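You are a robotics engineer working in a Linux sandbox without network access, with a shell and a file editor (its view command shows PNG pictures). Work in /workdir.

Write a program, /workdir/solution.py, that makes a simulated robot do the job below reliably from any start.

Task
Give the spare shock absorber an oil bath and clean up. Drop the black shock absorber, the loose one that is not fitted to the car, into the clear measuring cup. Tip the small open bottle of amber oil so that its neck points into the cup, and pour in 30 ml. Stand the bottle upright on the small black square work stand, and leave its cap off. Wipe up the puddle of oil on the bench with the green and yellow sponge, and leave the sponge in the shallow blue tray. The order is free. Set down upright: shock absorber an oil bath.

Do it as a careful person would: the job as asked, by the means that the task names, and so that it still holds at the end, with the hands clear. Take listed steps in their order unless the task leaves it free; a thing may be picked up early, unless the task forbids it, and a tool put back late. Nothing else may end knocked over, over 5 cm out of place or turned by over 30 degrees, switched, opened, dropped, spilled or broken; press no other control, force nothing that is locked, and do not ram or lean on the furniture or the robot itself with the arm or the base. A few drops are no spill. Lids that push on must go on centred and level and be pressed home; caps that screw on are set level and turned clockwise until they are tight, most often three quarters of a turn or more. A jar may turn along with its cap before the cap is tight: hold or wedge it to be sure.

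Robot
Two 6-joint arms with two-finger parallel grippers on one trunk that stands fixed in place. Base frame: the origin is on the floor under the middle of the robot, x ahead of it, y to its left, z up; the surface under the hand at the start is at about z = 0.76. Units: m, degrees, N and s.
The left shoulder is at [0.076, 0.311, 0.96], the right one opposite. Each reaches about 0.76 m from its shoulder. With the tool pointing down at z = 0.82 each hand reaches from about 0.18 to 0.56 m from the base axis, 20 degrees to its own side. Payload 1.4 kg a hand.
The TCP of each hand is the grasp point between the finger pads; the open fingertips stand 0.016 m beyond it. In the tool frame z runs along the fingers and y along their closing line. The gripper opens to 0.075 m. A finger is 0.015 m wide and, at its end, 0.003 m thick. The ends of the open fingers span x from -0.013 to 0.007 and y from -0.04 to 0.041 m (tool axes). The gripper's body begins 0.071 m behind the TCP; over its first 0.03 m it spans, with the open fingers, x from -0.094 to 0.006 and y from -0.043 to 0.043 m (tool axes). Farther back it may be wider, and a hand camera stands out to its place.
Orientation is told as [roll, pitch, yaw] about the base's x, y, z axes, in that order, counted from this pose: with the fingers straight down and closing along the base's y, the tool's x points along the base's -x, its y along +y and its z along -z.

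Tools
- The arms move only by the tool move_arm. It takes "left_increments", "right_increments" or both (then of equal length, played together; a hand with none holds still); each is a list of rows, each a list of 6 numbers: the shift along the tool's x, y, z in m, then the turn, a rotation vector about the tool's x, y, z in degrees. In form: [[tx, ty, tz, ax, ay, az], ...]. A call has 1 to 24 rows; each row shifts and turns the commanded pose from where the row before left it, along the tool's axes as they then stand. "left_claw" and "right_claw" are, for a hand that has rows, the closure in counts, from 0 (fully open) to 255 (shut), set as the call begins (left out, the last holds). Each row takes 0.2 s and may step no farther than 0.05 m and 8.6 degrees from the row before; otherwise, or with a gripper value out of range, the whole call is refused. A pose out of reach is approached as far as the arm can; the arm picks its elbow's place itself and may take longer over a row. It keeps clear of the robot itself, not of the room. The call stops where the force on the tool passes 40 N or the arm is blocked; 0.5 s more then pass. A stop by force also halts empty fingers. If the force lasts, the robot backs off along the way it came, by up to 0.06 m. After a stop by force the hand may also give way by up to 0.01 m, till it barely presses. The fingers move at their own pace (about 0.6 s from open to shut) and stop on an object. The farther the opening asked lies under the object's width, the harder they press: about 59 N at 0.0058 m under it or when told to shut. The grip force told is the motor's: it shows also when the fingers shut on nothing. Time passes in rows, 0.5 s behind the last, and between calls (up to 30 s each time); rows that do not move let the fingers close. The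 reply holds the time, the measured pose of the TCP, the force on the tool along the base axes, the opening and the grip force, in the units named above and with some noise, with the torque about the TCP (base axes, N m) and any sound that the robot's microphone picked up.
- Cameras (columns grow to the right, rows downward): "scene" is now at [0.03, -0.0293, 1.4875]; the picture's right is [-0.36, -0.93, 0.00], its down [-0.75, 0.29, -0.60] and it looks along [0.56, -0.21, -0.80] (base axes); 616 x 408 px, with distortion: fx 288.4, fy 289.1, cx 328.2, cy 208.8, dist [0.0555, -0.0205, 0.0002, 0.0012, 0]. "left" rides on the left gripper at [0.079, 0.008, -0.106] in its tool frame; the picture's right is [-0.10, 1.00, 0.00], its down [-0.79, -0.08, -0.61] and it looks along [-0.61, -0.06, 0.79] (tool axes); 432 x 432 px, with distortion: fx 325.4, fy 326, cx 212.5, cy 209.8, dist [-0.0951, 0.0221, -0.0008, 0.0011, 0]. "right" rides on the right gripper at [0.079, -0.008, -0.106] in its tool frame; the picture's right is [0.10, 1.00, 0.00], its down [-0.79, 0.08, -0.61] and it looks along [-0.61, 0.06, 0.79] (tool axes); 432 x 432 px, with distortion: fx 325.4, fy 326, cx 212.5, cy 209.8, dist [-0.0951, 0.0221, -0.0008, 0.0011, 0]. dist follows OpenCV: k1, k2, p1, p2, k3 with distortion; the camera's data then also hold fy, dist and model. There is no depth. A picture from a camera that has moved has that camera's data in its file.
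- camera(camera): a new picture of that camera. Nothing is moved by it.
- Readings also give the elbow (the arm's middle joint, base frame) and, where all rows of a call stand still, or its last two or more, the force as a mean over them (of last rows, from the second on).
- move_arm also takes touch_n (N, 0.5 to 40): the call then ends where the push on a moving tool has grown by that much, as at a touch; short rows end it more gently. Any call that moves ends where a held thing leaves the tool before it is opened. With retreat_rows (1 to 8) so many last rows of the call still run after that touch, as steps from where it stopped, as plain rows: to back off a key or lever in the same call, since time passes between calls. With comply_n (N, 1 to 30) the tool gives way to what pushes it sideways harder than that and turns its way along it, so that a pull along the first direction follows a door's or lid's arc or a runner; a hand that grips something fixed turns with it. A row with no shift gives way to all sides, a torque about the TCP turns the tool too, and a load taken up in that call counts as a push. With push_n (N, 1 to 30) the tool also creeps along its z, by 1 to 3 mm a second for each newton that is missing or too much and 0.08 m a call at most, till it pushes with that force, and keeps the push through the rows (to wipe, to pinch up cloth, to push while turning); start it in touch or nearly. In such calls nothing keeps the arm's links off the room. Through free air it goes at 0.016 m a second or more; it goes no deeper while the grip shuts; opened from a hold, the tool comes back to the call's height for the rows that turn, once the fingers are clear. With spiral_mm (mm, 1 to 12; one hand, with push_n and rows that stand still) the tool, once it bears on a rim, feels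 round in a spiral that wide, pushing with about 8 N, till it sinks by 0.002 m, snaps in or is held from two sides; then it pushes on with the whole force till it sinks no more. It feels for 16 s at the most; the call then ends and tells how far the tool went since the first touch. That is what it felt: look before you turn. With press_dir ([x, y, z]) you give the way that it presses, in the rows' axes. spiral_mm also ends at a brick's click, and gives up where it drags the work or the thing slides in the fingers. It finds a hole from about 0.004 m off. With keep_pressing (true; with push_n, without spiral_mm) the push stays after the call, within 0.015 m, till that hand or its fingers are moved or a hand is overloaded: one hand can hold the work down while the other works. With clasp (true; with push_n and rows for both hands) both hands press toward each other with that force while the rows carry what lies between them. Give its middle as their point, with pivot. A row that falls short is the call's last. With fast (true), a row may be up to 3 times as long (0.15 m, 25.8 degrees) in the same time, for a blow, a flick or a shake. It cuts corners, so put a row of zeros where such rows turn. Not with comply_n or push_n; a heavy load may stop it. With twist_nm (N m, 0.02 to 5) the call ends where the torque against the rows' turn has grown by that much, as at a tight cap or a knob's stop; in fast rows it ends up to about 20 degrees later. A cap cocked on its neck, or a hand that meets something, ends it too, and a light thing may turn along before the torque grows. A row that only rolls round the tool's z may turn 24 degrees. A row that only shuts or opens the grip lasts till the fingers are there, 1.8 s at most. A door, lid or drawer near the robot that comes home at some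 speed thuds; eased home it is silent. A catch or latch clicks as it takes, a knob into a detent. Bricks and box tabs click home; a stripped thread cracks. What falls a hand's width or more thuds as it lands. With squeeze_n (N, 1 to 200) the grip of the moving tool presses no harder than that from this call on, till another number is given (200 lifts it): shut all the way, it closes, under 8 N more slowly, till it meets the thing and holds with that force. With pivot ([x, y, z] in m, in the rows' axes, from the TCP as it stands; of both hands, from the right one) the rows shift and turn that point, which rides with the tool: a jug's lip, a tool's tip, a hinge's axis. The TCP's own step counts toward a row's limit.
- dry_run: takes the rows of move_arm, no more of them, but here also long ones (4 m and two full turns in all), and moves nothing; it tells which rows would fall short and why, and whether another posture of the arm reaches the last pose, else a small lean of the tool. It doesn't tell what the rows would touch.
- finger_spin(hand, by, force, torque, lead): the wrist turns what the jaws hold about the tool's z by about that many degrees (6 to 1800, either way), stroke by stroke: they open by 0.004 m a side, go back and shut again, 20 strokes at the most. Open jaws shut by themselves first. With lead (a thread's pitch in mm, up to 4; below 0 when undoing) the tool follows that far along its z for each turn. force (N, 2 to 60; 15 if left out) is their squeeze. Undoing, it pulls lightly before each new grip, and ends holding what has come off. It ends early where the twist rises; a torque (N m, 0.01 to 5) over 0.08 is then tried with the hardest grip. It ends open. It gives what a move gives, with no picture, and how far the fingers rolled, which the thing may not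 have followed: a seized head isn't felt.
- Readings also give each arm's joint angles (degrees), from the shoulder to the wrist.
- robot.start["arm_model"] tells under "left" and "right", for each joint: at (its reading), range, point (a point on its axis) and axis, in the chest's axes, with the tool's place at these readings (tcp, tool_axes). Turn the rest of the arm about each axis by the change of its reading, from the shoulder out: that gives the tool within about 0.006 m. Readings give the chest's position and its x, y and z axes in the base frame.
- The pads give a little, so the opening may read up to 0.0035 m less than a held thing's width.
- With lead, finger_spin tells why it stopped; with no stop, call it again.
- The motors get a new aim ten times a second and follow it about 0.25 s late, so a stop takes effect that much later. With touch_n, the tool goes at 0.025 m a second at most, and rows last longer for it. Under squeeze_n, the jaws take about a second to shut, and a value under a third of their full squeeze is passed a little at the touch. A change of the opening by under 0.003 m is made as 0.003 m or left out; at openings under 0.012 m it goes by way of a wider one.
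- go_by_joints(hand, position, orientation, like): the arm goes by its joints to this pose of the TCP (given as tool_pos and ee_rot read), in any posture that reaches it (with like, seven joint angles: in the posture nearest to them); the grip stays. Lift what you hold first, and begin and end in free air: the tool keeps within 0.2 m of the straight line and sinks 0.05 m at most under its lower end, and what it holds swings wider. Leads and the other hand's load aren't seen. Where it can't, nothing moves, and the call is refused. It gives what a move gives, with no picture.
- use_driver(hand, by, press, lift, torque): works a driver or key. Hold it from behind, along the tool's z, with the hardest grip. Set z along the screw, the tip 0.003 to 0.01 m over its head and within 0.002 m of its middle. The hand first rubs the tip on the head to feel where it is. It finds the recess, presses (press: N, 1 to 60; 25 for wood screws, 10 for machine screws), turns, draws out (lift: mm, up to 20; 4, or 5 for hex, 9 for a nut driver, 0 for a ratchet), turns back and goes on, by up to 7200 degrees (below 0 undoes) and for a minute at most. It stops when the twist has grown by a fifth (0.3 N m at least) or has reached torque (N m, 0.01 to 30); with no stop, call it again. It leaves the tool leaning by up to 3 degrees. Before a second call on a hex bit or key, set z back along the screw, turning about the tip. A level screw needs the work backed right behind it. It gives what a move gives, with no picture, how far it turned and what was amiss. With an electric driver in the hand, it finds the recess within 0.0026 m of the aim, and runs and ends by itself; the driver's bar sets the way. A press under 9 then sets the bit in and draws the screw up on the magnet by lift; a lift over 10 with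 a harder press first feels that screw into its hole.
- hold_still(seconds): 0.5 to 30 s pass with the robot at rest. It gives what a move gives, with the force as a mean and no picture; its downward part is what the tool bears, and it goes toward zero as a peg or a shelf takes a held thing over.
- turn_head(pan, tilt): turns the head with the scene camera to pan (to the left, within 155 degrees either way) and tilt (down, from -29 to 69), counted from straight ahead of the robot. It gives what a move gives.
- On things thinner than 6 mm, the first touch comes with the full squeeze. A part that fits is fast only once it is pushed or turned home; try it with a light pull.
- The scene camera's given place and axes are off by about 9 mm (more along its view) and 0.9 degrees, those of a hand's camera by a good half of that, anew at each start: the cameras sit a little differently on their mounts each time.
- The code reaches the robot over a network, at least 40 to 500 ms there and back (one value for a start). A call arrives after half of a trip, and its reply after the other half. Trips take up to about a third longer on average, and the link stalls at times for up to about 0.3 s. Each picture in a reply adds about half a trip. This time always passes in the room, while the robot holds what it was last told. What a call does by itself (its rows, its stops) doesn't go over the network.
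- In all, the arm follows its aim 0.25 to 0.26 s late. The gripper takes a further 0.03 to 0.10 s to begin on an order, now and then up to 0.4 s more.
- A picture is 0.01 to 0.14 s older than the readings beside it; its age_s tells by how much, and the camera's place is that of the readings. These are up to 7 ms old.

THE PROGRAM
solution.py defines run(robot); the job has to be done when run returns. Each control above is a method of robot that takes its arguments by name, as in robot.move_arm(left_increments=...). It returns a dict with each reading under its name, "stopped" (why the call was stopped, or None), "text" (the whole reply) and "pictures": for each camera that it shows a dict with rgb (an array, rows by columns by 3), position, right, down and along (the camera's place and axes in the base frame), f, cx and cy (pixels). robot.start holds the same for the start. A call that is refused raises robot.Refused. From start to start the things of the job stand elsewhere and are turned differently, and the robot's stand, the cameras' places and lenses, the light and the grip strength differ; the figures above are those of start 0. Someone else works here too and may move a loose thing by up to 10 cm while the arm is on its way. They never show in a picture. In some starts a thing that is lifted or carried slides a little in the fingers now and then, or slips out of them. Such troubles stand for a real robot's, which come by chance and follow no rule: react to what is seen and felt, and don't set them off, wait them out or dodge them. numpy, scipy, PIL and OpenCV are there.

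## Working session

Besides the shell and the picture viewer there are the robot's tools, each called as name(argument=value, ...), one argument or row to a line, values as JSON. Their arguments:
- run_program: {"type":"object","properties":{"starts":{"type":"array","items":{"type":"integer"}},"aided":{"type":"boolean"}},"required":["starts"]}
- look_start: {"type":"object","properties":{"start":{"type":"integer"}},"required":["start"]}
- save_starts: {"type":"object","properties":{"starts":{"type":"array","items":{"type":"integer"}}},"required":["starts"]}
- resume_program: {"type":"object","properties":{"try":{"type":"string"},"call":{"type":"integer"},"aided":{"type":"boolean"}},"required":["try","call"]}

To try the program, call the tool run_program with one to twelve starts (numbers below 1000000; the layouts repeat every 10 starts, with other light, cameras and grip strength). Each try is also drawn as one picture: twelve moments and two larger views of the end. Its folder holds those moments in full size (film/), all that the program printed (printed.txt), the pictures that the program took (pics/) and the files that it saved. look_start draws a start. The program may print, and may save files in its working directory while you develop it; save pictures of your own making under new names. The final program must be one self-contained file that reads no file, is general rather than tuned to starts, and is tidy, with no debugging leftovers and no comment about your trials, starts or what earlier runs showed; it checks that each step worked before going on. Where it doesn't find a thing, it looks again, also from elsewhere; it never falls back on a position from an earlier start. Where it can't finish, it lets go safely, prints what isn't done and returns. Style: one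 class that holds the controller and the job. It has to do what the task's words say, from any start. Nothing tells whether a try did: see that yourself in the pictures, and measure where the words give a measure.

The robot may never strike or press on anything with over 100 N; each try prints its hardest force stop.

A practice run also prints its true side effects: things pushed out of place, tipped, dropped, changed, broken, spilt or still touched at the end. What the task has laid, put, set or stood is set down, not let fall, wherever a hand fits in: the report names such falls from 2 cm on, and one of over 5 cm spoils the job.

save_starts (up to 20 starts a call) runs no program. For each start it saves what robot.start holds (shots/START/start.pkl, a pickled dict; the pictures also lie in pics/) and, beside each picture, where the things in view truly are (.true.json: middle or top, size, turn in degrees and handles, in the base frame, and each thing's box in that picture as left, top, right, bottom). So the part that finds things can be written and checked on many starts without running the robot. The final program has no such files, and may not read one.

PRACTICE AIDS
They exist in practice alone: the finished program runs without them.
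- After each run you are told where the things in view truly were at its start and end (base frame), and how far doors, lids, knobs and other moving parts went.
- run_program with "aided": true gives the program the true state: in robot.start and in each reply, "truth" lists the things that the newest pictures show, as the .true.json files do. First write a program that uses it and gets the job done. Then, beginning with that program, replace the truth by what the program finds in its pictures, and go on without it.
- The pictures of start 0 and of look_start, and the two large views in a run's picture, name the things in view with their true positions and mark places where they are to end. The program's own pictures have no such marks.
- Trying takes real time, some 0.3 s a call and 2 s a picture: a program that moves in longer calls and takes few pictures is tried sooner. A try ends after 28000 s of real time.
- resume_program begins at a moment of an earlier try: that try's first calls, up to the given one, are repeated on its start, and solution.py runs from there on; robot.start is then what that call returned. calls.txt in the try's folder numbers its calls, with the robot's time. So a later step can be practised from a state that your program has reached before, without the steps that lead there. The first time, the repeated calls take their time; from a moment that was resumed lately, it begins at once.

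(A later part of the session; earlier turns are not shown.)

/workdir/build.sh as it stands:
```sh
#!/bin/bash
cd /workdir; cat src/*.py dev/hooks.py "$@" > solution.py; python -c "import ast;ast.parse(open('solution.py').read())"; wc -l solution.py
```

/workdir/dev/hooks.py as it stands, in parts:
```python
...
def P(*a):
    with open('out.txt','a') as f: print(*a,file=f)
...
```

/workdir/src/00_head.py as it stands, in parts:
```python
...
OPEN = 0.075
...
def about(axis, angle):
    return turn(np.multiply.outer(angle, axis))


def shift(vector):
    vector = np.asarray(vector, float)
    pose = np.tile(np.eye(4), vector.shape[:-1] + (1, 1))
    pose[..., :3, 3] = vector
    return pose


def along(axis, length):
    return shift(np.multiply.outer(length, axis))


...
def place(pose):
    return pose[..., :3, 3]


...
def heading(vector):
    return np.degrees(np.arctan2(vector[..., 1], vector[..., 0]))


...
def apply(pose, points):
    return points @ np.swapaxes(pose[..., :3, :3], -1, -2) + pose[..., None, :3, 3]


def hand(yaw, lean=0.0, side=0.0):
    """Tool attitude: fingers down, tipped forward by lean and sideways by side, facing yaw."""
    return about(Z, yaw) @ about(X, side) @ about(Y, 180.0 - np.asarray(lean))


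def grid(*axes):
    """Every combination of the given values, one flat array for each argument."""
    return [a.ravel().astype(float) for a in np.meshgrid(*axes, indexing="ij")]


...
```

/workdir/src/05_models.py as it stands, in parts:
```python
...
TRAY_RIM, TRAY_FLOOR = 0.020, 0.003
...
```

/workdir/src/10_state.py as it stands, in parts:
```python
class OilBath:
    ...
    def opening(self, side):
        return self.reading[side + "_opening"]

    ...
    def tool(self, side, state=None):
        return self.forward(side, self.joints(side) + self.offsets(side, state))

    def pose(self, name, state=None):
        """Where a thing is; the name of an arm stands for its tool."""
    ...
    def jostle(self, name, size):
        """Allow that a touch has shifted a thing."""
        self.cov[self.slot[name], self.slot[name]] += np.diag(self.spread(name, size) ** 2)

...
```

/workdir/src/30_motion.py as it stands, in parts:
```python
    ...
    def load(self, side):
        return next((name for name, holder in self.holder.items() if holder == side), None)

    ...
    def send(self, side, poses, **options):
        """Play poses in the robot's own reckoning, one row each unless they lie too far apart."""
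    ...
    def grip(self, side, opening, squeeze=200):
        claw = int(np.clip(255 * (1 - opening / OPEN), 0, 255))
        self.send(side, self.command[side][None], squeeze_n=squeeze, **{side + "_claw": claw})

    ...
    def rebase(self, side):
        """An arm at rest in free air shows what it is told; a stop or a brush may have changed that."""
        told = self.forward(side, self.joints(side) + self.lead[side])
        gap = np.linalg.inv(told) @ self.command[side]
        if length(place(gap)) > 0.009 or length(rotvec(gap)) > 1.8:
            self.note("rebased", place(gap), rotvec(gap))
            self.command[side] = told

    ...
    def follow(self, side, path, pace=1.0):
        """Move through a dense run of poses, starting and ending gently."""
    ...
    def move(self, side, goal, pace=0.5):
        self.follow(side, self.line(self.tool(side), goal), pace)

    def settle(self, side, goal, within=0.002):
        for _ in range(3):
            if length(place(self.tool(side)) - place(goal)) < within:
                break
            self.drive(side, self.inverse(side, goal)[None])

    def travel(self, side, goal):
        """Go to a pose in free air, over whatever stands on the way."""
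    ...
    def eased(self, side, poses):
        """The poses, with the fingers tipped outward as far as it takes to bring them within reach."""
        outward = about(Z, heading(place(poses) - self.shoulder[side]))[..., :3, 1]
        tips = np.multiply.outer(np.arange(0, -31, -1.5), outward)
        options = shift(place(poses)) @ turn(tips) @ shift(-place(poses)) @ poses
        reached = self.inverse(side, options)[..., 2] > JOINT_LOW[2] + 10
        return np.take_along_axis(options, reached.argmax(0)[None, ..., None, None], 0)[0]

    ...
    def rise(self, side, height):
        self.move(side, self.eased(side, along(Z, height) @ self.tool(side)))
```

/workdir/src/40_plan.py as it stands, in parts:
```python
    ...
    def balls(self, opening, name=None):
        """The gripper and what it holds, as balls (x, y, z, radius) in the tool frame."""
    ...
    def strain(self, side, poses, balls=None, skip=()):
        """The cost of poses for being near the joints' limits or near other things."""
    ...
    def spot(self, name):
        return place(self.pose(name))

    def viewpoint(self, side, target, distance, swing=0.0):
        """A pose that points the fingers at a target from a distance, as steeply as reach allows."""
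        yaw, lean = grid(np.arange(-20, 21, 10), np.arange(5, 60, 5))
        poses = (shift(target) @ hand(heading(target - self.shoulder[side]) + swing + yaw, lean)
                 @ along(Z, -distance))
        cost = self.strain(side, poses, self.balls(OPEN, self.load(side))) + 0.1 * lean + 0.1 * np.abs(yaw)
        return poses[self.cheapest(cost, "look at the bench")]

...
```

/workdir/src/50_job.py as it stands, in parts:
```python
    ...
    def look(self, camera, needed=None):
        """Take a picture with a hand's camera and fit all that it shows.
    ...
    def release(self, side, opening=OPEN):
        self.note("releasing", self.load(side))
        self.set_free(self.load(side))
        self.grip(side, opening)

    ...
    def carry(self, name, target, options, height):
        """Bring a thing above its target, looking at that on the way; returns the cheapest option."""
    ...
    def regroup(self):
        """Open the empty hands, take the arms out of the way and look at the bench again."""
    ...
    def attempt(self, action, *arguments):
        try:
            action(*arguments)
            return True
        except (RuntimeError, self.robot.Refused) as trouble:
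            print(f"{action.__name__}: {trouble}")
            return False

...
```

View /workdir/tmp/a.png

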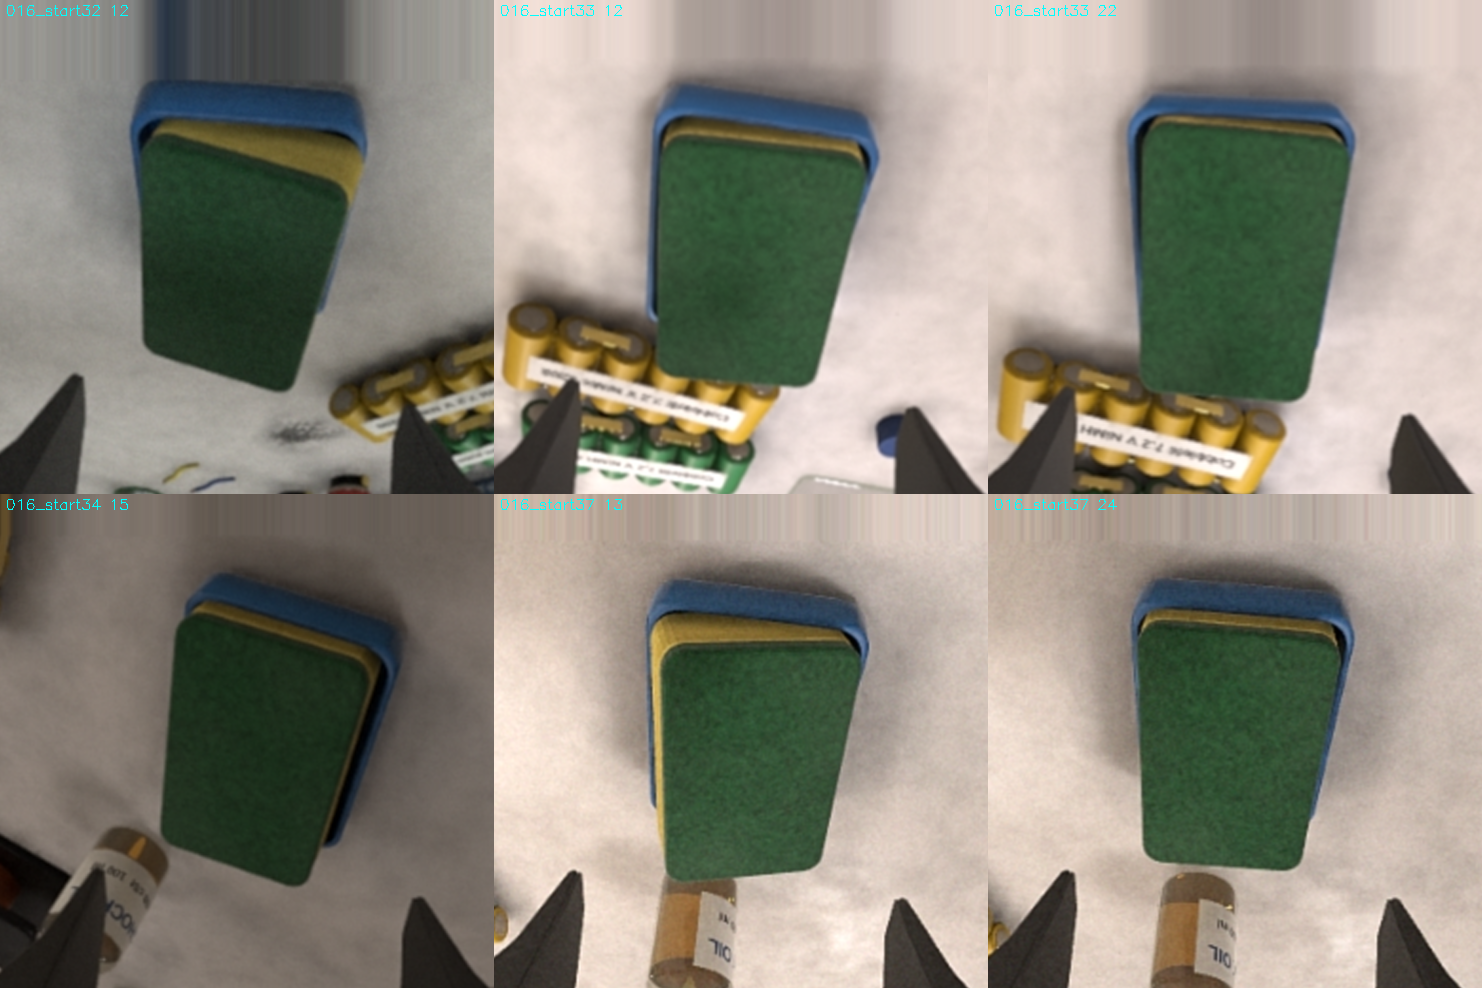

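```bash
cd /workdir; cat > dev/s1.py <<'EOF'
class Exp(Dev):
    def st(s,tag):
        sp,tr=s.robot.truth['sponge'],s.robot.truth['parts tray']
        F=s.frame; sg=np.sign(np.cos(np.radians(tr['yaw']-heading(F[:3,0]))))
        c=apply(about(Z,-tr['yaw']),np.array(sp['corners'])-tr['centre'])*1000*(sg,sg,1)+(0,0,10); c=c[np.argsort(heading(c))]
        tip=place(np.linalg.inv(F)@s.tool('right')@along(Z,.016))*1000
        P('@@ %-8s z%.0f top%.0f'%(tag,sp['centre'][2]*1000-760,sp['top_z']*1000-760),' '.join('(%3.0f%4.0f%3.0f)'%tuple(x) for x in c),'tray',np.round(apply(np.linalg.inv(F),np.array([tr['centre']]))[0,:2]*1000),'tip',np.round(tip),'F',s.reading['right_contact_force'],s.opening('right'))
        return sp['centre'][2]
    def place_run(s,pitch,press,push,roll0=14):
        def options(grasp):
            flip, sign, roll, p = (a[:, None] for a in grid([0, 180], [-1, 1], [0, 5, 10, 15], [0, 5, 10]))
            poses = (s.pose("tray") @ about(Z, flip) @ along(Z, TRAY_FLOOR + np.array([.022, .004, -press, -press, 0]))
                 @ along(X, np.array([.008, .008, -.003, -push, -push]) - .045)
                 @ along(Y, sign * (np.array([.005, .005, -.002, -.001, 0]) - .030))
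                 @ about(Y, -np.maximum(p, [pitch, pitch, pitch, pitch*.7, 0])) @ about(X, sign * np.maximum(roll, [roll0, roll0, roll0/3, 0, 0]))
                 @ along(X, .045) @ along(Y, sign * .030) @ grasp)
            cost = s.strain("right", poses[..., ::2, :, :], s.balls(OPEN), ["tray", "sponge"]).max(-1)
            return poses, cost + (0.7 * roll + p).ravel()
        run=s.carry("sponge","tray",options,0.0)
        s.frame=s.pose('tray')
        if (s.pose('sponge')[:3,0]@s.frame[:3,0])*0+( (run[1]-run[0])[:3,3]@s.frame[:3,0]*0+ (run[2]-run[1])[:3,3]@s.frame[:3,0])>0: s.frame=s.frame@about(Z,180.)
        s.st('hover')
        for i in range(1,len(run)):
            s.move('right',run[i],0.2); s.st('run%d'%i)
        s.release('right'); s.st('open')
        s.move("right", s.eased("right", s.tool("right") @ along(Z, -0.04)), 0.3); z=s.st('away')
        s.jostle('tray',.2)
        return z
    def attitude(s,yaws):
        yaw,lean,side=grid(yaws,np.arange(-30,31,5),np.arange(-20,21,5))
        A=hand(yaw,lean,side); poses=s.frame@shift([.03,0,.03])@A@along(Z,-.016)
        cost=s.strain('right',poses,s.balls(.04),['tray','sponge'])+.1*np.abs(lean)+.6*np.abs(side)
        i=np.argmin(cost); P('  att',yaw[i],lean[i],side[i],cost[i]); return A[i]
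    def retray(s):
        tr=s.robot.truth['parts tray']; d=np.array(tr['centre'])-s.t0; s.t0=np.array(tr['centre']); s.frame=shift(d*(1,1,0))@s.frame
    def press(s,v):
        s.retray()
        A=s.attitude([90,-90] if v=='pinch' else [0,180]); at=lambda x,z,y=0: s.frame@shift([x,y,z])@A@along(Z,-.016)
        if v=='pinch':
            s.grip('right',OPEN); s.travel('right',at(.016,.075)); s.settle('right',at(.016,.075)); s.move('right',at(.016,.026),.2); s.st('down')
            s.send('right',[shift(s.frame[:3,0]*-k)@s.command['right'] for k in (.003,.007,.007)],right_claw=int(255*14/75)); s.st('pinch')
            s.send('right',[along(Z,-k)@s.command['right'] for k in (.003,.006,.006)]); s.st('lower')
            s.grip('right',.069); s.st('open')
        else:
            x0,x1,zz={'down':(.034,.034,.005),'drag':(.036,.022,.012),'edge':(.052,.030,.016),'mid':(.015,.015,-.005),'wiggle':(.03,.03,.010)}[v]
            s.grip('right',.034); s.travel('right',at(x0,.075)); s.settle('right',at(x0,.07)); s.move('right',at(x0,.052),.3); s.move('right',at(x1,zz),.15); s.st(v)
            if v=='wiggle':
                s.follow('right',np.array([at(x1+.008*np.sin(a),zz,.005*np.sin(1.5*a)) for a in np.arange(0,13,.3)]),.2); s.st('wiggled')
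        s.rise('right',.05); s.rebase('right'); z=s.st('after '+v)
        return z
    def run(s):
        s.regroup(); middle=np.mean([s.spot(n) for n in('tray','sponge')],0)
        for swing in (35,-35): s.travel('right',s.viewpoint('right',middle,0.2,swing)); s.look('right')
        lay=int(abs(s.robot.start['head pan, tilt'][0])*10)%3; P('variant',lay)
        plans=[[((13,0,.004),['down','drag','pinch']),((22,.006,.010),['edge','wiggle'])],
               [((22,.006,.010),['edge','mid','pinch']),((28,.010,.014),['drag','pinch'])],
               [((20,.010,.010),['pinch','wiggle','edge']),((13,0,.004),['pinch','down'])]][lay]
        for pl,vs in plans:
            try:
                P('@@ PLACE',pl); s.t0=np.array(s.robot.truth['parts tray']['centre']); z=s.place_run(*pl)
                for v in vs:
                    if z>.782: z=s.press(v)
                s.grip('right',OPEN); s.travel('right',s.viewpoint('right',s.spot('tray'),0.13)); s.retray(); s.look('right')
            except RuntimeError as e: P('@@ FAIL',e)
            s.attempt(s.regroup)
JOB=Exp
EOF
./build.sh dev/s1.py; for i in 0 1 2 3 4 5 6 7 8 9; do python -c "
import pickle; s=pickle.load(open('shots/4$i/start.pkl','rb')); print($i,s['head pan, tilt'],int(abs(s['head pan, tilt'][0])*10)%3)"; done
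```

```text
1400 solution.py
0 [-11.7, 54.2] 0
1 [-5.8, 48.1] 1
2 [15.9, 45.8] 0
3 [0.4, 53.9] 1
4 [17.9, 46.4] 2
5 [9.1, 41.3] 1
6 [-16.1, 46.5] 2
7 [10.2, 59.4] 0
8 [-7.0, 67.3] 1
9 [-19.7, 48.6] 2
```

run_program(
  starts=[40,43,44,47,48,49],
  aided=true,
)

```text
start 40: the program ran to its end; ended at 97 s after 58 calls; force stops 0; side effects: sponge was laid on the spill, not wiped over it; picture: runs/017_start40/film.png
truly, at the start (base frame, m): shock absorber middle [0.368, 0.114, 0.768], turned 28.0 degrees; measuring cup middle [0.504, 0.145, 0.79], turned 62.0 degrees; shock oil bottle middle [0.584, -0.058, 0.814], turned -125.0 degrees; car work stand top [0.62, 0.1, 0.81], turned 180.0 degrees; sponge middle [0.422, -0.133, 0.776]; parts tray middle [0.564, -0.188, 0.77], turned 76.0 degrees; battery pack middle [0.655, -0.17, 0.771], turned -94.0 degrees; motor wire middle [0.686, -0.412, 0.762], turned -90.0 degrees; electric motor middle [0.755, -0.32, 0.787], turned -90.0 degrees; battery pack middle [0.725, -0.16, 0.771], turned -87.0 degrees; electric motor middle [0.755, -0.38, 0.787], turned -90.0 degrees; oil bottle cap middle [0.66, -0.02, 0.768], turned -90.0 degrees; car work stand middle [0.62, 0.1, 0.785], turned -90.0 degrees; charger mode dial middle [0.831, -0.235, 0.81], turned to 0.0 degrees (shut 0.0, open 120.0)
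truly, at the end (base frame, m): shock absorber middle [0.368, 0.114, 0.768], turned 28.0 degrees; measuring cup middle [0.504, 0.145, 0.79], turned 62.0 degrees; shock oil bottle middle [0.584, -0.058, 0.814], turned -125.0 degrees; car work stand top [0.62, 0.1, 0.81], turned 180.0 degrees; sponge middle [0.569, -0.192, 0.782]; parts tray middle [0.567, -0.192, 0.77], turned 76.0 degrees
truly, parts that move: charger mode dial turns from 0 (shut) to 120 (open) degrees: 0 at the start, 0 to 0 on the way, 0 at the end; front left car wheel turns from 0 (shut) to 360 (open) degrees: -0 at the start, -0 to -0 on the way, -0 at the end; charger start key slides from 0 (shut) to 2 (open) mm: -0 at the start, -0 to -0 on the way, -0 at the end; motor shaft turns from 0 (shut) to 360 (open) degrees: 0 at the start, 0 to 0 on the way, 0 at the end; front suspension arm turns from 0 (shut) to 6 (open) degrees: -0 at the start, -0 to -0 on the way, -0 at the end; front suspension arm turns from 0 (shut) to 6 (open) degrees: -0 at the start, -0 to -0 on the way, -0 at the end; left steering hub turns from -18 (shut) to 18 (open) degrees: -0 at the start, -0 to -0 on the way, -0 at the end; front right car wheel turns from 0 (shut) to 360 (open) degrees: -0 at the start, -0 to -0 on the way, -0 at the end

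start 43: the program ran to its end; ended at 118 s after 73 calls; force stops 0; side effects: parts tray was pushed out of place; sponge is still touched; sponge was laid on the spill, not wiped over it; picture: runs/017_start43/film.png
truly, at the start (base frame, m): shock absorber middle [0.381, 0.145, 0.768], turned 108.0 degrees; measuring cup middle [0.497, 0.216, 0.79], turned -168.0 degrees; shock oil bottle middle [0.521, 0.111, 0.814], turned -24.0 degrees; car work stand top [0.62, 0.1, 0.81], turned 180.0 degrees; sponge middle [0.428, -0.181, 0.776]; parts tray middle [0.555, -0.15, 0.77], turned -167.0 degrees; car work stand middle [0.62, 0.1, 0.785], turned -90.0 degrees
truly, at the end (base frame, m): shock absorber middle [0.381, 0.145, 0.768], turned 108.0 degrees; measuring cup middle [0.497, 0.216, 0.79], turned -168.0 degrees; shock oil bottle middle [0.521, 0.111, 0.814], turned -24.0 degrees; car work stand top [0.62, 0.1, 0.81], turned 180.0 degrees; sponge middle [0.263, -0.491, 1.002]; parts tray middle [0.261, -0.492, 0.99], turned -179.0 degrees
truly, parts that move: charger mode dial turns from 0 (shut) to 120 (open) degrees: 0 at the start, 0 to 0 on the way, 0 at the end; front left car wheel turns from 0 (shut) to 360 (open) degrees: -0 at the start, -0 to -0 on the way, -0 at the end; charger start key slides from 0 (shut) to 2 (open) mm: -0 at the start, -0 to -0 on the way, -0 at the end; motor shaft turns from 0 (shut) to 360 (open) degrees: 0 at the start, 0 to 0 on the way, 0 at the end; motor shaft turns from 0 (shut) to 360 (open) degrees: -0 at the start, -0 to -0 on the way, -0 at the end; motor shaft turns from 0 (shut) to 360 (open) degrees: 0 at the start, 0 to 0 on the way, -0 at the end; front suspension arm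 turns from 0 (shut) to 6 (open) degrees: -0 at the start, -0 to -0 on the way, -0 at the end; front suspension arm turns from 0 (shut) to 6 (open) degrees: -0 at the start, -0 to -0 on the way, -0 at the end

start 44: the program ran to its end; ended at 146 s after 72 calls; force stops 0; side effects: sponge was laid on the spill, not wiped over it; picture: runs/017_start44/film.png
truly, at the start (base frame, m): shock absorber middle [0.467, 0.166, 0.768], turned 20.0 degrees; measuring cup middle [0.585, 0.138, 0.79], turned -154.0 degrees; shock oil bottle middle [0.64, -0.057, 0.814], turned -15.0 degrees; car work stand top [0.72, 0.05, 0.81], turned 180.0 degrees; sponge middle [0.466, -0.14, 0.776]; parts tray middle [0.621, -0.187, 0.77], turned 110.0 degrees
truly, at the end (base frame, m): shock absorber middle [0.467, 0.166, 0.768], turned 20.0 degrees; measuring cup middle [0.585, 0.138, 0.79], turned -154.0 degrees; shock oil bottle middle [0.64, -0.057, 0.814], turned -15.0 degrees; car work stand top [0.72, 0.05, 0.81], turned 180.0 degrees; sponge middle [0.628, -0.206, 0.78]; parts tray middle [0.626, -0.207, 0.77], turned 113.0 degrees
truly, parts that move: charger mode dial turns from 0 (shut) to 120 (open) degrees: 0 at the start, 0 to 0 on the way, 0 at the end; front left car wheel turns from 0 (shut) to 360 (open) degrees: -0 at the start, -0 to -0 on the way, -0 at the end; left steering hub turns from -18 (shut) to 18 (open) degrees: -0 at the start, -0 to -0 on the way, -0 at the end; front suspension arm turns from 0 (shut) to 6 (open) degrees: -0 at the start, -0 to -0 on the way, -0 at the end; motor shaft turns from 0 (shut) to 360 (open) degrees: 0 at the start, 0 to 0 on the way, 0 at the end; charger start key slides from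 0 (shut) to 2 (open) mm: -0 at the start, -0 to -0 on the way, -0 at the end

start 47: the program ran to its end; ended at 106 s after 62 calls; force stops 0; side effects: sponge was laid on the spill, not wiped over it; picture: runs/017_start47/film.png
truly, at the start (base frame, m): shock absorber middle [0.379, 0.201, 0.768], turned 53.0 degrees; measuring cup middle [0.49, 0.159, 0.79], turned -122.0 degrees; shock oil bottle middle [0.508, -0.114, 0.814], turned -109.0 degrees; car work stand top [0.62, 0.1, 0.81], turned 180.0 degrees; sponge middle [0.389, -0.087, 0.776]; parts tray middle [0.458, -0.22, 0.77], turned -108.0 degrees; battery pack middle [0.655, -0.17, 0.771], turned -94.0 degrees; motor wire middle [0.686, -0.412, 0.762], turned -90.0 degrees; electric motor middle [0.755, -0.32, 0.787], turned -90.0 degrees; battery pack middle [0.725, -0.16, 0.771], turned -87.0 degrees; electric motor middle [0.755, -0.38, 0.787], turned -90.0 degrees; oil bottle cap middle [0.66, -0.02, 0.768], turned -90.0 degrees; car work stand middle [0.62, 0.1, 0.785], turned -90.0 degrees; charger start key middle [0.83, -0.285, 0.802], slid to -0.0 (shut 0.0, open 0.002); charger mode dial middle [0.831, -0.235, 0.81], turned to 0.0 degrees (shut 0.0, open 120.0)
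truly, at the end (base frame, m): shock absorber middle [0.379, 0.201, 0.768], turned 53.0 degrees; measuring cup middle [0.49, 0.159, 0.79], turned -122.0 degrees; shock oil bottle middle [0.508, -0.114, 0.814], turned -109.0 degrees; car work stand top [0.62, 0.1, 0.81], turned 180.0 degrees; sponge middle [0.464, -0.226, 0.782]; parts tray middle [0.462, -0.226, 0.77], turned -107.0 degrees
truly, parts that move: charger start key slides from 0 (shut) to 2 (open) mm: -0 at the start, -0 to -0 on the way, -0 at the end; charger mode dial turns from 0 (shut) to 120 (open) degrees: 0 at the start, 0 to 0 on the way, 0 at the end; front left car wheel turns from 0 (shut) to 360 (open) degrees: -0 at the start, -0 to -0 on the way, -0 at the end; left steering hub turns from -18 (shut) to 18 (open) degrees: -0 at the start, -0 to -0 on the way, -0 at the end; front suspension arm turns from 0 (shut) to 6 (open) degrees: -0 at the start, -0 to -0 on the way, -0 at the end; front suspension arm turns from 0 (shut) to 6 (open) degrees: -0 at the start, -0 to -0 on the way, -0 at the end; front right car wheel turns from 0 (shut) to 360 (open) degrees: -0 at the start, -0 to -0 on the way, -0 at the end; right steering hub turns from -18 (shut) to 18 (open) degrees: -0 at the start, -0 to -0 on the way, -0 at the end

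start 48: the program ran to its end; ended at 147 s after 83 calls; force stops 0; side effects: parts tray was pushed out of place; sponge is still touched; sponge was laid on the spill, not wiped over it; picture: runs/017_start48/film.png
truly, at the start (base frame, m): shock absorber middle [0.387, 0.299, 0.768], turned -100.0 degrees; measuring cup middle [0.494, 0.248, 0.79], turned -74.0 degrees; shock oil bottle middle [0.565, 0.025, 0.814], turned -147.0 degrees; car work stand top [0.62, 0.15, 0.81], turned 180.0 degrees; sponge middle [0.436, -0.04, 0.776]; parts tray middle [0.52, -0.2, 0.77], turned -157.0 degrees; motor wire middle [0.651, -0.362, 0.762], turned -80.0 degrees; motor wire middle [0.686, -0.362, 0.762], turned -90.0 degrees; solder reel middle [0.665, -0.456, 0.772], turned -90.0 degrees; battery pack middle [0.655, -0.12, 0.771], turned -94.0 degrees; electric motor middle [0.755, -0.33, 0.787], turned -90.0 degrees; electric motor middle [0.755, -0.27, 0.787], turned -90.0 degrees; battery pack middle [0.725, -0.11, 0.771], turned -87.0 degrees; car work stand middle [0.62, 0.15, 0.785], turned -90.0 degrees; soldering iron middle [0.75, -0.488, 0.794], turned -90.0 degrees; white-rimmed spare wheel middle [0.66, -0.63, 0.774], turned -90.0 degrees
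truly, at the end (base frame, m): shock absorber middle [0.387, 0.299, 0.768], turned -100.0 degrees; measuring cup middle [0.494, 0.248, 0.79], turned -74.0 degrees; shock oil bottle middle [0.565, 0.025, 0.814], turned -147.0 degrees; car work stand top [0.62, 0.15, 0.81], turned 180.0 degrees; sponge middle [0.262, -0.505, 1.004]; parts tray middle [0.26, -0.504, 0.992], turned 180.0 degrees
truly, parts that move: charger mode dial turns from 0 (shut) to 120 (open) degrees: 0 at the start, 0 to 0 on the way, 0 at the end; charger start key slides from 0 (shut) to 2 (open) mm: -0 at the start, -0 to -0 on the way, -0 at the end; front left car wheel turns from 0 (shut) to 360 (open) degrees: -0 at the start, -0 to -0 on the way, -0 at the end; left steering hub turns from -18 (shut) to 18 (open) degrees: -0 at the start, -0 to -0 on the way, -0 at the end; front suspension arm turns from 0 (shut) to 6 (open) degrees: -0 at the start, -0 to -0 on the way, -0 at the end; motor shaft turns from 0 (shut) to 360 (open) degrees: 0 at the start, 0 to 0 on the way, 0 at the end; motor shaft turns from 0 (shut) to 360 (open) degrees: -0 at the start, -0 to -0 on the way, -0 at the end; front suspension arm turns from 0 (shut) to 6 (open) degrees: -0 at the start, -0 to -0 on the way, -0 at the end

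start 49: the program ran to its end; ended at 125 s after 68 calls; force stops 0; side effects: sponge was laid on the spill, not wiped over it; picture: runs/017_start49/film.png
truly, at the start (base frame, m): shock absorber middle [0.436, 0.103, 0.768], turned -36.0 degrees; measuring cup middle [0.537, 0.173, 0.79], turned 72.0 degrees; shock oil bottle middle [0.635, -0.054, 0.814], turned -162.0 degrees; car work stand top [0.67, 0.05, 0.81], turned 180.0 degrees; sponge middle [0.426, -0.165, 0.776]; parts tray middle [0.592, -0.305, 0.77], turned 67.0 degrees
truly, at the end (base frame, m): shock absorber middle [0.436, 0.103, 0.768], turned -36.0 degrees; measuring cup middle [0.537, 0.173, 0.79], turned 72.0 degrees; shock oil bottle middle [0.635, -0.054, 0.814], turned -162.0 degrees; car work stand top [0.67, 0.05, 0.81], turned 180.0 degrees; sponge middle [0.602, -0.315, 0.782]; parts tray middle [0.608, -0.321, 0.77], turned 67.0 degrees
truly, parts that move: charger mode dial turns from 0 (shut) to 120 (open) degrees: 0 at the start, 0 to 0 on the way, 0 at the end; motor shaft turns from 0 (shut) to 360 (open) degrees: 0 at the start, 0 to 0 on the way, 0 at the end; charger start key slides from 0 (shut) to 2 (open) mm: -0 at the start, -0 to -0 on the way, -0 at the end; front right car wheel turns from 0 (shut) to 360 (open) degrees: -0 at the start, -0 to -0 on the way, -0 at the end; kitchen scale tare button slides from 0 (shut) to 2 (open) mm: -0 at the start, -0 to -0 on the way, -0 at the end; front suspension arm turns from 0 (shut) to 6 (open) degrees: -0 at the start, -0 to -0 on the way, -0 at the end; front suspension arm turns from 0 (shut) to 6 (open) degrees: -0 at the start, -0 to -0 on the way, -0 at the end; front left car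 wheel turns from 0 (shut) to 360 (open) degrees: -0 at the start, -0 to -0 on the way, -0 at the end
```

```bash
cd /workdir; for s in 40 43 44 47 48 49; do echo "--- $s"; grep -E "@@|TROUBLE|STOPPED|REMARK|Error" runs/017_start$s/out.txt | grep -v hover | cut -c1-175; done
```

```text
--- 40
@@ PLACE (13, 0, 0.004)
@@ run1     z40 top69 (-37 -33 27) ( 47 -32 45) ( 48  30 31) (-41  32 37) tray [-10.   7.] tip [-0.  2. 40.] F [-0.6, -0.4, 2.9] 0.0392
@@ run2     z33 top59 (-46 -25 40) ( 44 -29 33) ( 43  34 28) (-46  32 35) tray [-13.   7.] tip [-10.   2.  34.] F [-4.6, 0.2, 1.1] 0.0392
@@ run3     z29 top52 (-44 -29 35) ( 46 -31 24) ( 45  32 25) (-44  29 35) tray [-16.   7.] tip [-9.  1. 30.] F [-6.6, -0.9, 1.5] 0.0392
@@ run4     z27 top48 (-41 -32 10) ( 45 -33 21) ( 44  31 22) (-44  29 35) tray [-12.   5.] tip [-5. -2. 27.] F [-3.1, -1.4, 1.6] 0.0392
@@ open     z27 top50 (-46 -30 32) ( 46 -30 22) ( 47  29 22) (-46  30 32) tray [-12.   5.] tip [-5. -1. 26.] F [-6.5, -0.6, 1.0] 0.075
@@ away     z27 top50 (-46 -30 32) ( 46 -30 22) ( 47  29 22) (-46  30 32) tray [-12.   5.] tip [-19.  -2.  62.] F [1.1, 0.9, -2.5] 0.075
@@ down     z20 top40 (-45 -32 11) ( 46 -34 25) ( 46  27 17) (-44  28 12) tray [-12.   5.] tip [38. -7. 26.] F [-1.1, 0.2, 6.6] 0.0343
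@@ after down z22 top39 (-45 -31 11) ( 45 -32 32) ( 46  27 32) (-44  29 11) tray [-12.   4.] tip [37. -8. 76.] F [2.4, 0.8, -1.8] 0.0343
@@ PLACE (22, 0.006, 0.01)
@@ FAIL there is no free way to take the sponge
--- 43
@@ PLACE (22, 0.006, 0.01)
@@ run1     z44 top78 (-53 -25 48) ( 37 -35 55) ( 43  26 41) (-47  32 35) tray [5. 8.] tip [-9.  1. 44.] F [0.4, -0.7, 1.6] 0.041
@@ run2     z33 top63 (-46 -28 34) ( 44 -30 38) ( 45  33 34) (-46  31 31) tray [-7. 10.] tip [-16.   3.  33.] F [4.1, 1.9, -1.2] 0.041
@@ run3     z29 top54 (-44 -29 33) ( 46 -30 27) ( 44  33 27) (-45  29 33) tray [-8. 11.] tip [-16.   2.  29.] F [-4.2, -0.2, 0.6] 0.041
@@ run4     z27 top49 (-44 -29 36) ( 46 -29 22) ( 44  33 22) (-45  29 35) tray [ 1. 10.] tip [-9.  1. 26.] F [-4.2, -0.8, 1.4] 0.0413
@@ open     z27 top50 (-47 -30 32) ( 46 -28 22) ( 46  31 22) (-47  30 32) tray [ 1. 10.] tip [-10.   1.  23.] F [-5.0, -1.4, 0.7] 0.0749
@@ away     z27 top50 (-47 -30 32) ( 46 -28 22) ( 46  31 22) (-47  30 32) tray [ 1. 10.] tip [-24.   2.  58.] F [5.8, 1.0, -1.0] 0.0749
@@ edge     z20 top36 (-45 -29 33) ( 45 -30 32) ( 45  30 32) (-45  31 33) tray [-13.   8.] tip [35. -0. 24.] F [4.7, 0.5, -0.6] 0.0343
@@ after edge z20 top36 (-45 -29 33) ( 45 -30 33) ( 45  30 33) (-45  31 33) tray [-13.   8.] tip [34. -0. 73.] F [1.0, 0.4, -2.3] 0.0343
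@@ PLACE (28, 0.01, 0.014)
  STOPPED stopped in row 1 (right hand): the held thing left the tool; the commanded pose is now the 0.0398 5.1
@@ FAIL the tray is not where it was expected
--- 44
@@ PLACE (20, 0.01, 0.01)
@@ run1     z46 top79 (-48 -27 50) ( 42 -32 55) ( 45  29 41) (-47  31 38) tray [0. 2.] tip [-7.  4. 46.] F [-1.4, -0.1, 2.0] 0.041
@@ run2     z31 top59 (-44 -29 34) ( 45 -31 33) ( 46  31 28) (-45  30 31) tray [-10.   3.] tip [-14.   4.  31.] F [1.3, 0.3, 1.3] 0.041
@@ run3     z23 top49 (-38 -30  8) ( 48 -28 23) ( 48  32 21) (-41  33 30) tray [-16.   3.] tip [-12.   9.  12.] F [6.4, -1.1, 9.6] 0.041
@@ run4     z27 top51 (-39 -32 33) ( 49 -31 23) ( 49  30 23) (-43  27 35) tray [-14.   3.] tip [-13.   1.  25.] F [2.7, -1.1, -0.4] 0.0412
@@ open     z28 top51 (-44 -32 32) ( 49 -31 24) ( 47  29 23) (-45  28 32) tray [-13.  10.] tip [-11.   1.  25.] F [4.1, 0.4, 0.2] 0.075
@@ away     z28 top51 (-44 -31 32) ( 49 -33 23) ( 49  27 23) (-44  29 32) tray [-13.  15.] tip [-25.  11.  59.] F [3.3, 0.5, -1.2] 0.075
@@ down     z26 top51 (-43 -32 31) ( 50 -32 23) ( 49  28 23) (-43  27 31) tray [-1.  2.] tip [15. -3. 34.] F [-4.8, -1.0, 3.1] 0.075
@@ pinch    z25 top50 (-44 -33 32) ( 48 -31 23) ( 48  28 22) (-43  27 31) tray [-2. -0.] tip [11. -4. 33.] F [-0.8, 1.0, 4.1] 0.0612
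@@ lower    z24 top49 (-44 -33 31) ( 48 -32 22) ( 48  27 22) (-43  26 32) tray [-2. -0.] tip [11. -6. 31.] F [3.4, 2.0, 3.6] 0.0612
@@ open     z25 top50 (-44 -33 31) ( 48 -32 22) ( 47  28 22) (-45  26 31) tray [-3. -1.] tip [11. -6. 31.] F [-1.2, 0.6, 3.2] 0.0692
@@ after pinch z27 top50 (-45 -32 32) ( 47 -32 22) ( 47  28 22) (-46  28 32) tray [-3. -1.] tip [ 9. -5. 79.] F [-0.4, 1.8, -1.3] 0.0692
@@ wiggle   z19 top36 (-45 -32 33) ( 44 -33 31) ( 45  26 18) (-44  28 32) tray [-2. -2.] tip [29. -8. 29.] F [-4.5, -1.2, 5.3] 0.0342
@@ wiggled  z19 top36 (-46 -32 32) ( 42 -35 30) ( 45  24 25) (-46  27 32) tray [-4. -7.] tip [ 29. -12.  29.] F [6.2, 1.8, 3.7] 0.0342
@@ after wiggle z20 top36 (-45 -32 33) ( 45 -33  8) ( 45  27 33) (-45  28 33) tray [-3. -5.] tip [30. -8. 70.] F [6.6, 2.4, -0.6] 0.0342
@@ PLACE (13, 0, 0.004)
@@ FAIL there is no free way to take the sponge
--- 47
@@ PLACE (13, 0, 0.004)
@@ run1     z39 top69 (-40 -31 26) ( 43 -33 45) ( 49  28 29) (-42  35 36) tray [ 5. -5.] tip [ 0.  2. 40.] F [-0.8, 0.7, 1.3] 0.0411
@@ run2     z34 top60 (-46 -26 40) ( 43 -31 34) ( 45  33 27) (-44  33 35) tray [-2. -4.] tip [-8.  3. 34.] F [-3.7, 0.6, 1.0] 0.0411
@@ run3     z29 top51 (-45 -30 34) ( 44 -33 24) ( 45  30 24) (-44  29 34) tray [-3. -4.] tip [-6.  0. 29.] F [-4.1, -1.0, 0.5] 0.0411
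@@ run4     z26 top49 (-45 -31 34) ( 46 -34 22) ( 45  28 21) (-44  28 34) tray [ 1. -6.] tip [-3. -3. 25.] F [-4.7, -1.5, 2.2] 0.0411
@@ open     z27 top50 (-46 -31 32) ( 47 -31 22) ( 46  29 22) (-46  29 32) tray [ 1. -7.] tip [-4. -3. 25.] F [0.5, 0.6, -0.4] 0.075
@@ away     z27 top50 (-46 -31 32) ( 47 -31 22) ( 46  29 22) (-46  29 32) tray [ 1. -7.] tip [-18.  -2.  63.] F [0.3, 1.0, -2.2] 0.075
@@ down     z20 top42 (-45 -31 12) ( 47 -34 23) ( 47  25 14) (-43  29 14) tray [ 5. -7.] tip [39. -6. 22.] F [-1.6, -0.8, 10.6] 0.0341
@@ after down z22 top39 (-45 -31 11) ( 45 -33 32) ( 46  27 32) (-44  28 11) tray [ 4. -8.] tip [38. -8. 73.] F [3.7, 0.4, -1.3] 0.0343
@@ PLACE (22, 0.006, 0.01)
@@ FAIL there is no free way to take the sponge
--- 48
@@ PLACE (22, 0.006, 0.01)
@@ run1     z45 top79 (-54 -24 48) ( 36 -35 56) ( 44  26 41) (-47  32 36) tray [-1. -4.] tip [-10.   1.  47.] F [1.0, 0.8, 1.7] 0.0408
@@ run2     z33 top64 (-47 -27 34) ( 43 -29 39) ( 44  33 33) (-47  32 31) tray [-11.  -2.] tip [-17.   4.  35.] F [0.0, 1.0, 2.5] 0.0408
@@ run3     z29 top54 (-44 -30 33) ( 46 -31 28) ( 46  33 27) (-45  28 33) tray [-11.  -2.] tip [-15.   1.  31.] F [-2.4, 0.3, 2.0] 0.0408
@@ run4     z27 top50 (-44 -31 34) ( 47 -33 23) ( 48  30 23) (-41  29 25) tray [-8. -3.] tip [-11.   0.  26.] F [-5.1, -1.4, 1.6] 0.0411
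@@ open     z27 top50 (-45 -31 32) ( 48 -31 23) ( 47  28 22) (-46  28 32) tray [-8. -3.] tip [-11.   0.  26.] F [-4.2, -1.0, 1.5] 0.0749
@@ away     z27 top50 (-45 -31 32) ( 48 -31 23) ( 47  28 22) (-46  28 32) tray [-8. -3.] tip [-26.   1.  64.] F [1.7, 1.0, -1.5] 0.0749
@@ edge     z24 top43 (-45 -32 32) ( 46 -31 15) ( 45  28 15) (-46  27 32) tray [-20.  -4.] tip [33. -0. 20.] F [12.0, 4.7, 0.0] 0.0341
@@ after edge z24 top43 (-45 -31 32) ( 46 -31 15) ( 45  28 15) (-46  28 32) tray [-21.  -4.] tip [32. -0. 70.] F [-0.1, 0.7, -2.0] 0.0341
@@ mid      z19 top38 (-44 -32 10) ( 46 -32  5) ( 47  28 19) (-44  28  9) tray [-1. -4.] tip [15.  0. 21.] F [-1.9, -0.8, 10.9] 0.0341
@@ after mid z20 top36 (-45 -32 33) ( 44 -32 33) ( 44  27 33) (-45  28 33) tray [ 1. -4.] tip [16. -0. 71.] F [-0.4, 0.0, -1.6] 0.0341
@@ PLACE (28, 0.01, 0.014)
@@ FAIL the tray has been moved
--- 49
@@ PLACE (20, 0.01, 0.01)
@@ run1     z47 top81 (-38 -38 29) ( 43 -36 58) ( 47  25 42) (-43  27 38) tray [-2.  5.] tip [-7.  1. 46.] F [2.9, -1.3, 0.2] 0.0392
@@ run2     z35 top65 (-47 -29 37) ( 44 -33 40) ( 45  30 34) (-46  28 32) tray [-8.  5.] tip [-14.   2.  33.] F [-5.3, 3.7, 1.0] 0.0392
@@ run3     z28 top52 (-43 -32 33) ( 47 -33 24) ( 46  30 24) (-43  27 33) tray [-15.   4.] tip [-17.   1.  26.] F [-5.8, 1.8, 1.7] 0.0392
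@@ run4     z26 top50 (-43 -30 34) ( 47 -33 22) ( 47  28 23) (-39  30  9) tray [-14.   4.] tip [-14.  -0.  23.] F [-6.7, 1.4, 1.2] 0.0392
@@ open     z27 top50 (-46 -31 32) ( 47 -32 22) ( 48  27 22) (-45  29 32) tray [-14.   4.] tip [-14.  -1.  23.] F [-1.8, -1.2, 0.6] 0.075
@@ away     z27 top50 (-46 -31 32) ( 47 -32 22) ( 48  27 22) (-45  29 32) tray [-14.   4.] tip [-35.   0.  56.] F [0.8, 0.8, -1.4] 0.075
@@ down     z26 top50 (-46 -31 32) ( 47 -32 22) ( 48  27 22) (-45  28 31) tray [-2.  5.] tip [15. -3. 32.] F [-5.9, 0.9, 3.4] 0.075
@@ pinch    z24 top49 (-44 -32 32) ( 46 -33 21) ( 47  26 22) (-44  27 22) tray [1. 4.] tip [14. -5. 28.] F [7.2, 1.2, 1.7] 0.0612
@@ lower    z24 top49 (-44 -32 32) ( 45 -32 21) ( 46  27 22) (-45  27 22) tray [1. 4.] tip [14. -5. 28.] F [3.8, 1.8, 3.6] 0.0612
@@ open     z24 top49 (-46 -33 31) ( 45 -33 21) ( 46  26 22) (-46  26 31) tray [-1.  4.] tip [12. -6. 28.] F [-0.3, 0.8, 2.5] 0.0692
@@ after pinch z27 top50 (-46 -32 32) ( 47 -32 22) ( 47  28 22) (-45  28 32) tray [-1.  1.] tip [11. -9. 75.] F [0.1, 1.2, -2.6] 0.0692
@@ wiggle   z20 top36 (-45 -32 33) ( 45 -34 20) ( 46  26 20) (-43  28  7) tray [ 1. -0.] tip [38. -4. 28.] F [0.0, 0.7, 4.8] 0.0342
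@@ wiggled  z20 top43 (-33 -33 12) ( 46  -6  6) ( 46  34 18) (-46  25 15) tray [ -1. -11.] tip [37. -4. 25.] F [6.8, -1.7, 2.0] 0.0342
@@ after wiggle z22 top44 (-28 -37 34) ( 47  -5  7) ( 43  41 32) (-46  25 16) tray [ -1. -11.] tip [36. -1. 70.] F [2.8, -0.6, -0.9] 0.0342
@@ PLACE (13, 0, 0.004)
@@ FAIL there is no free way to take the sponge
```

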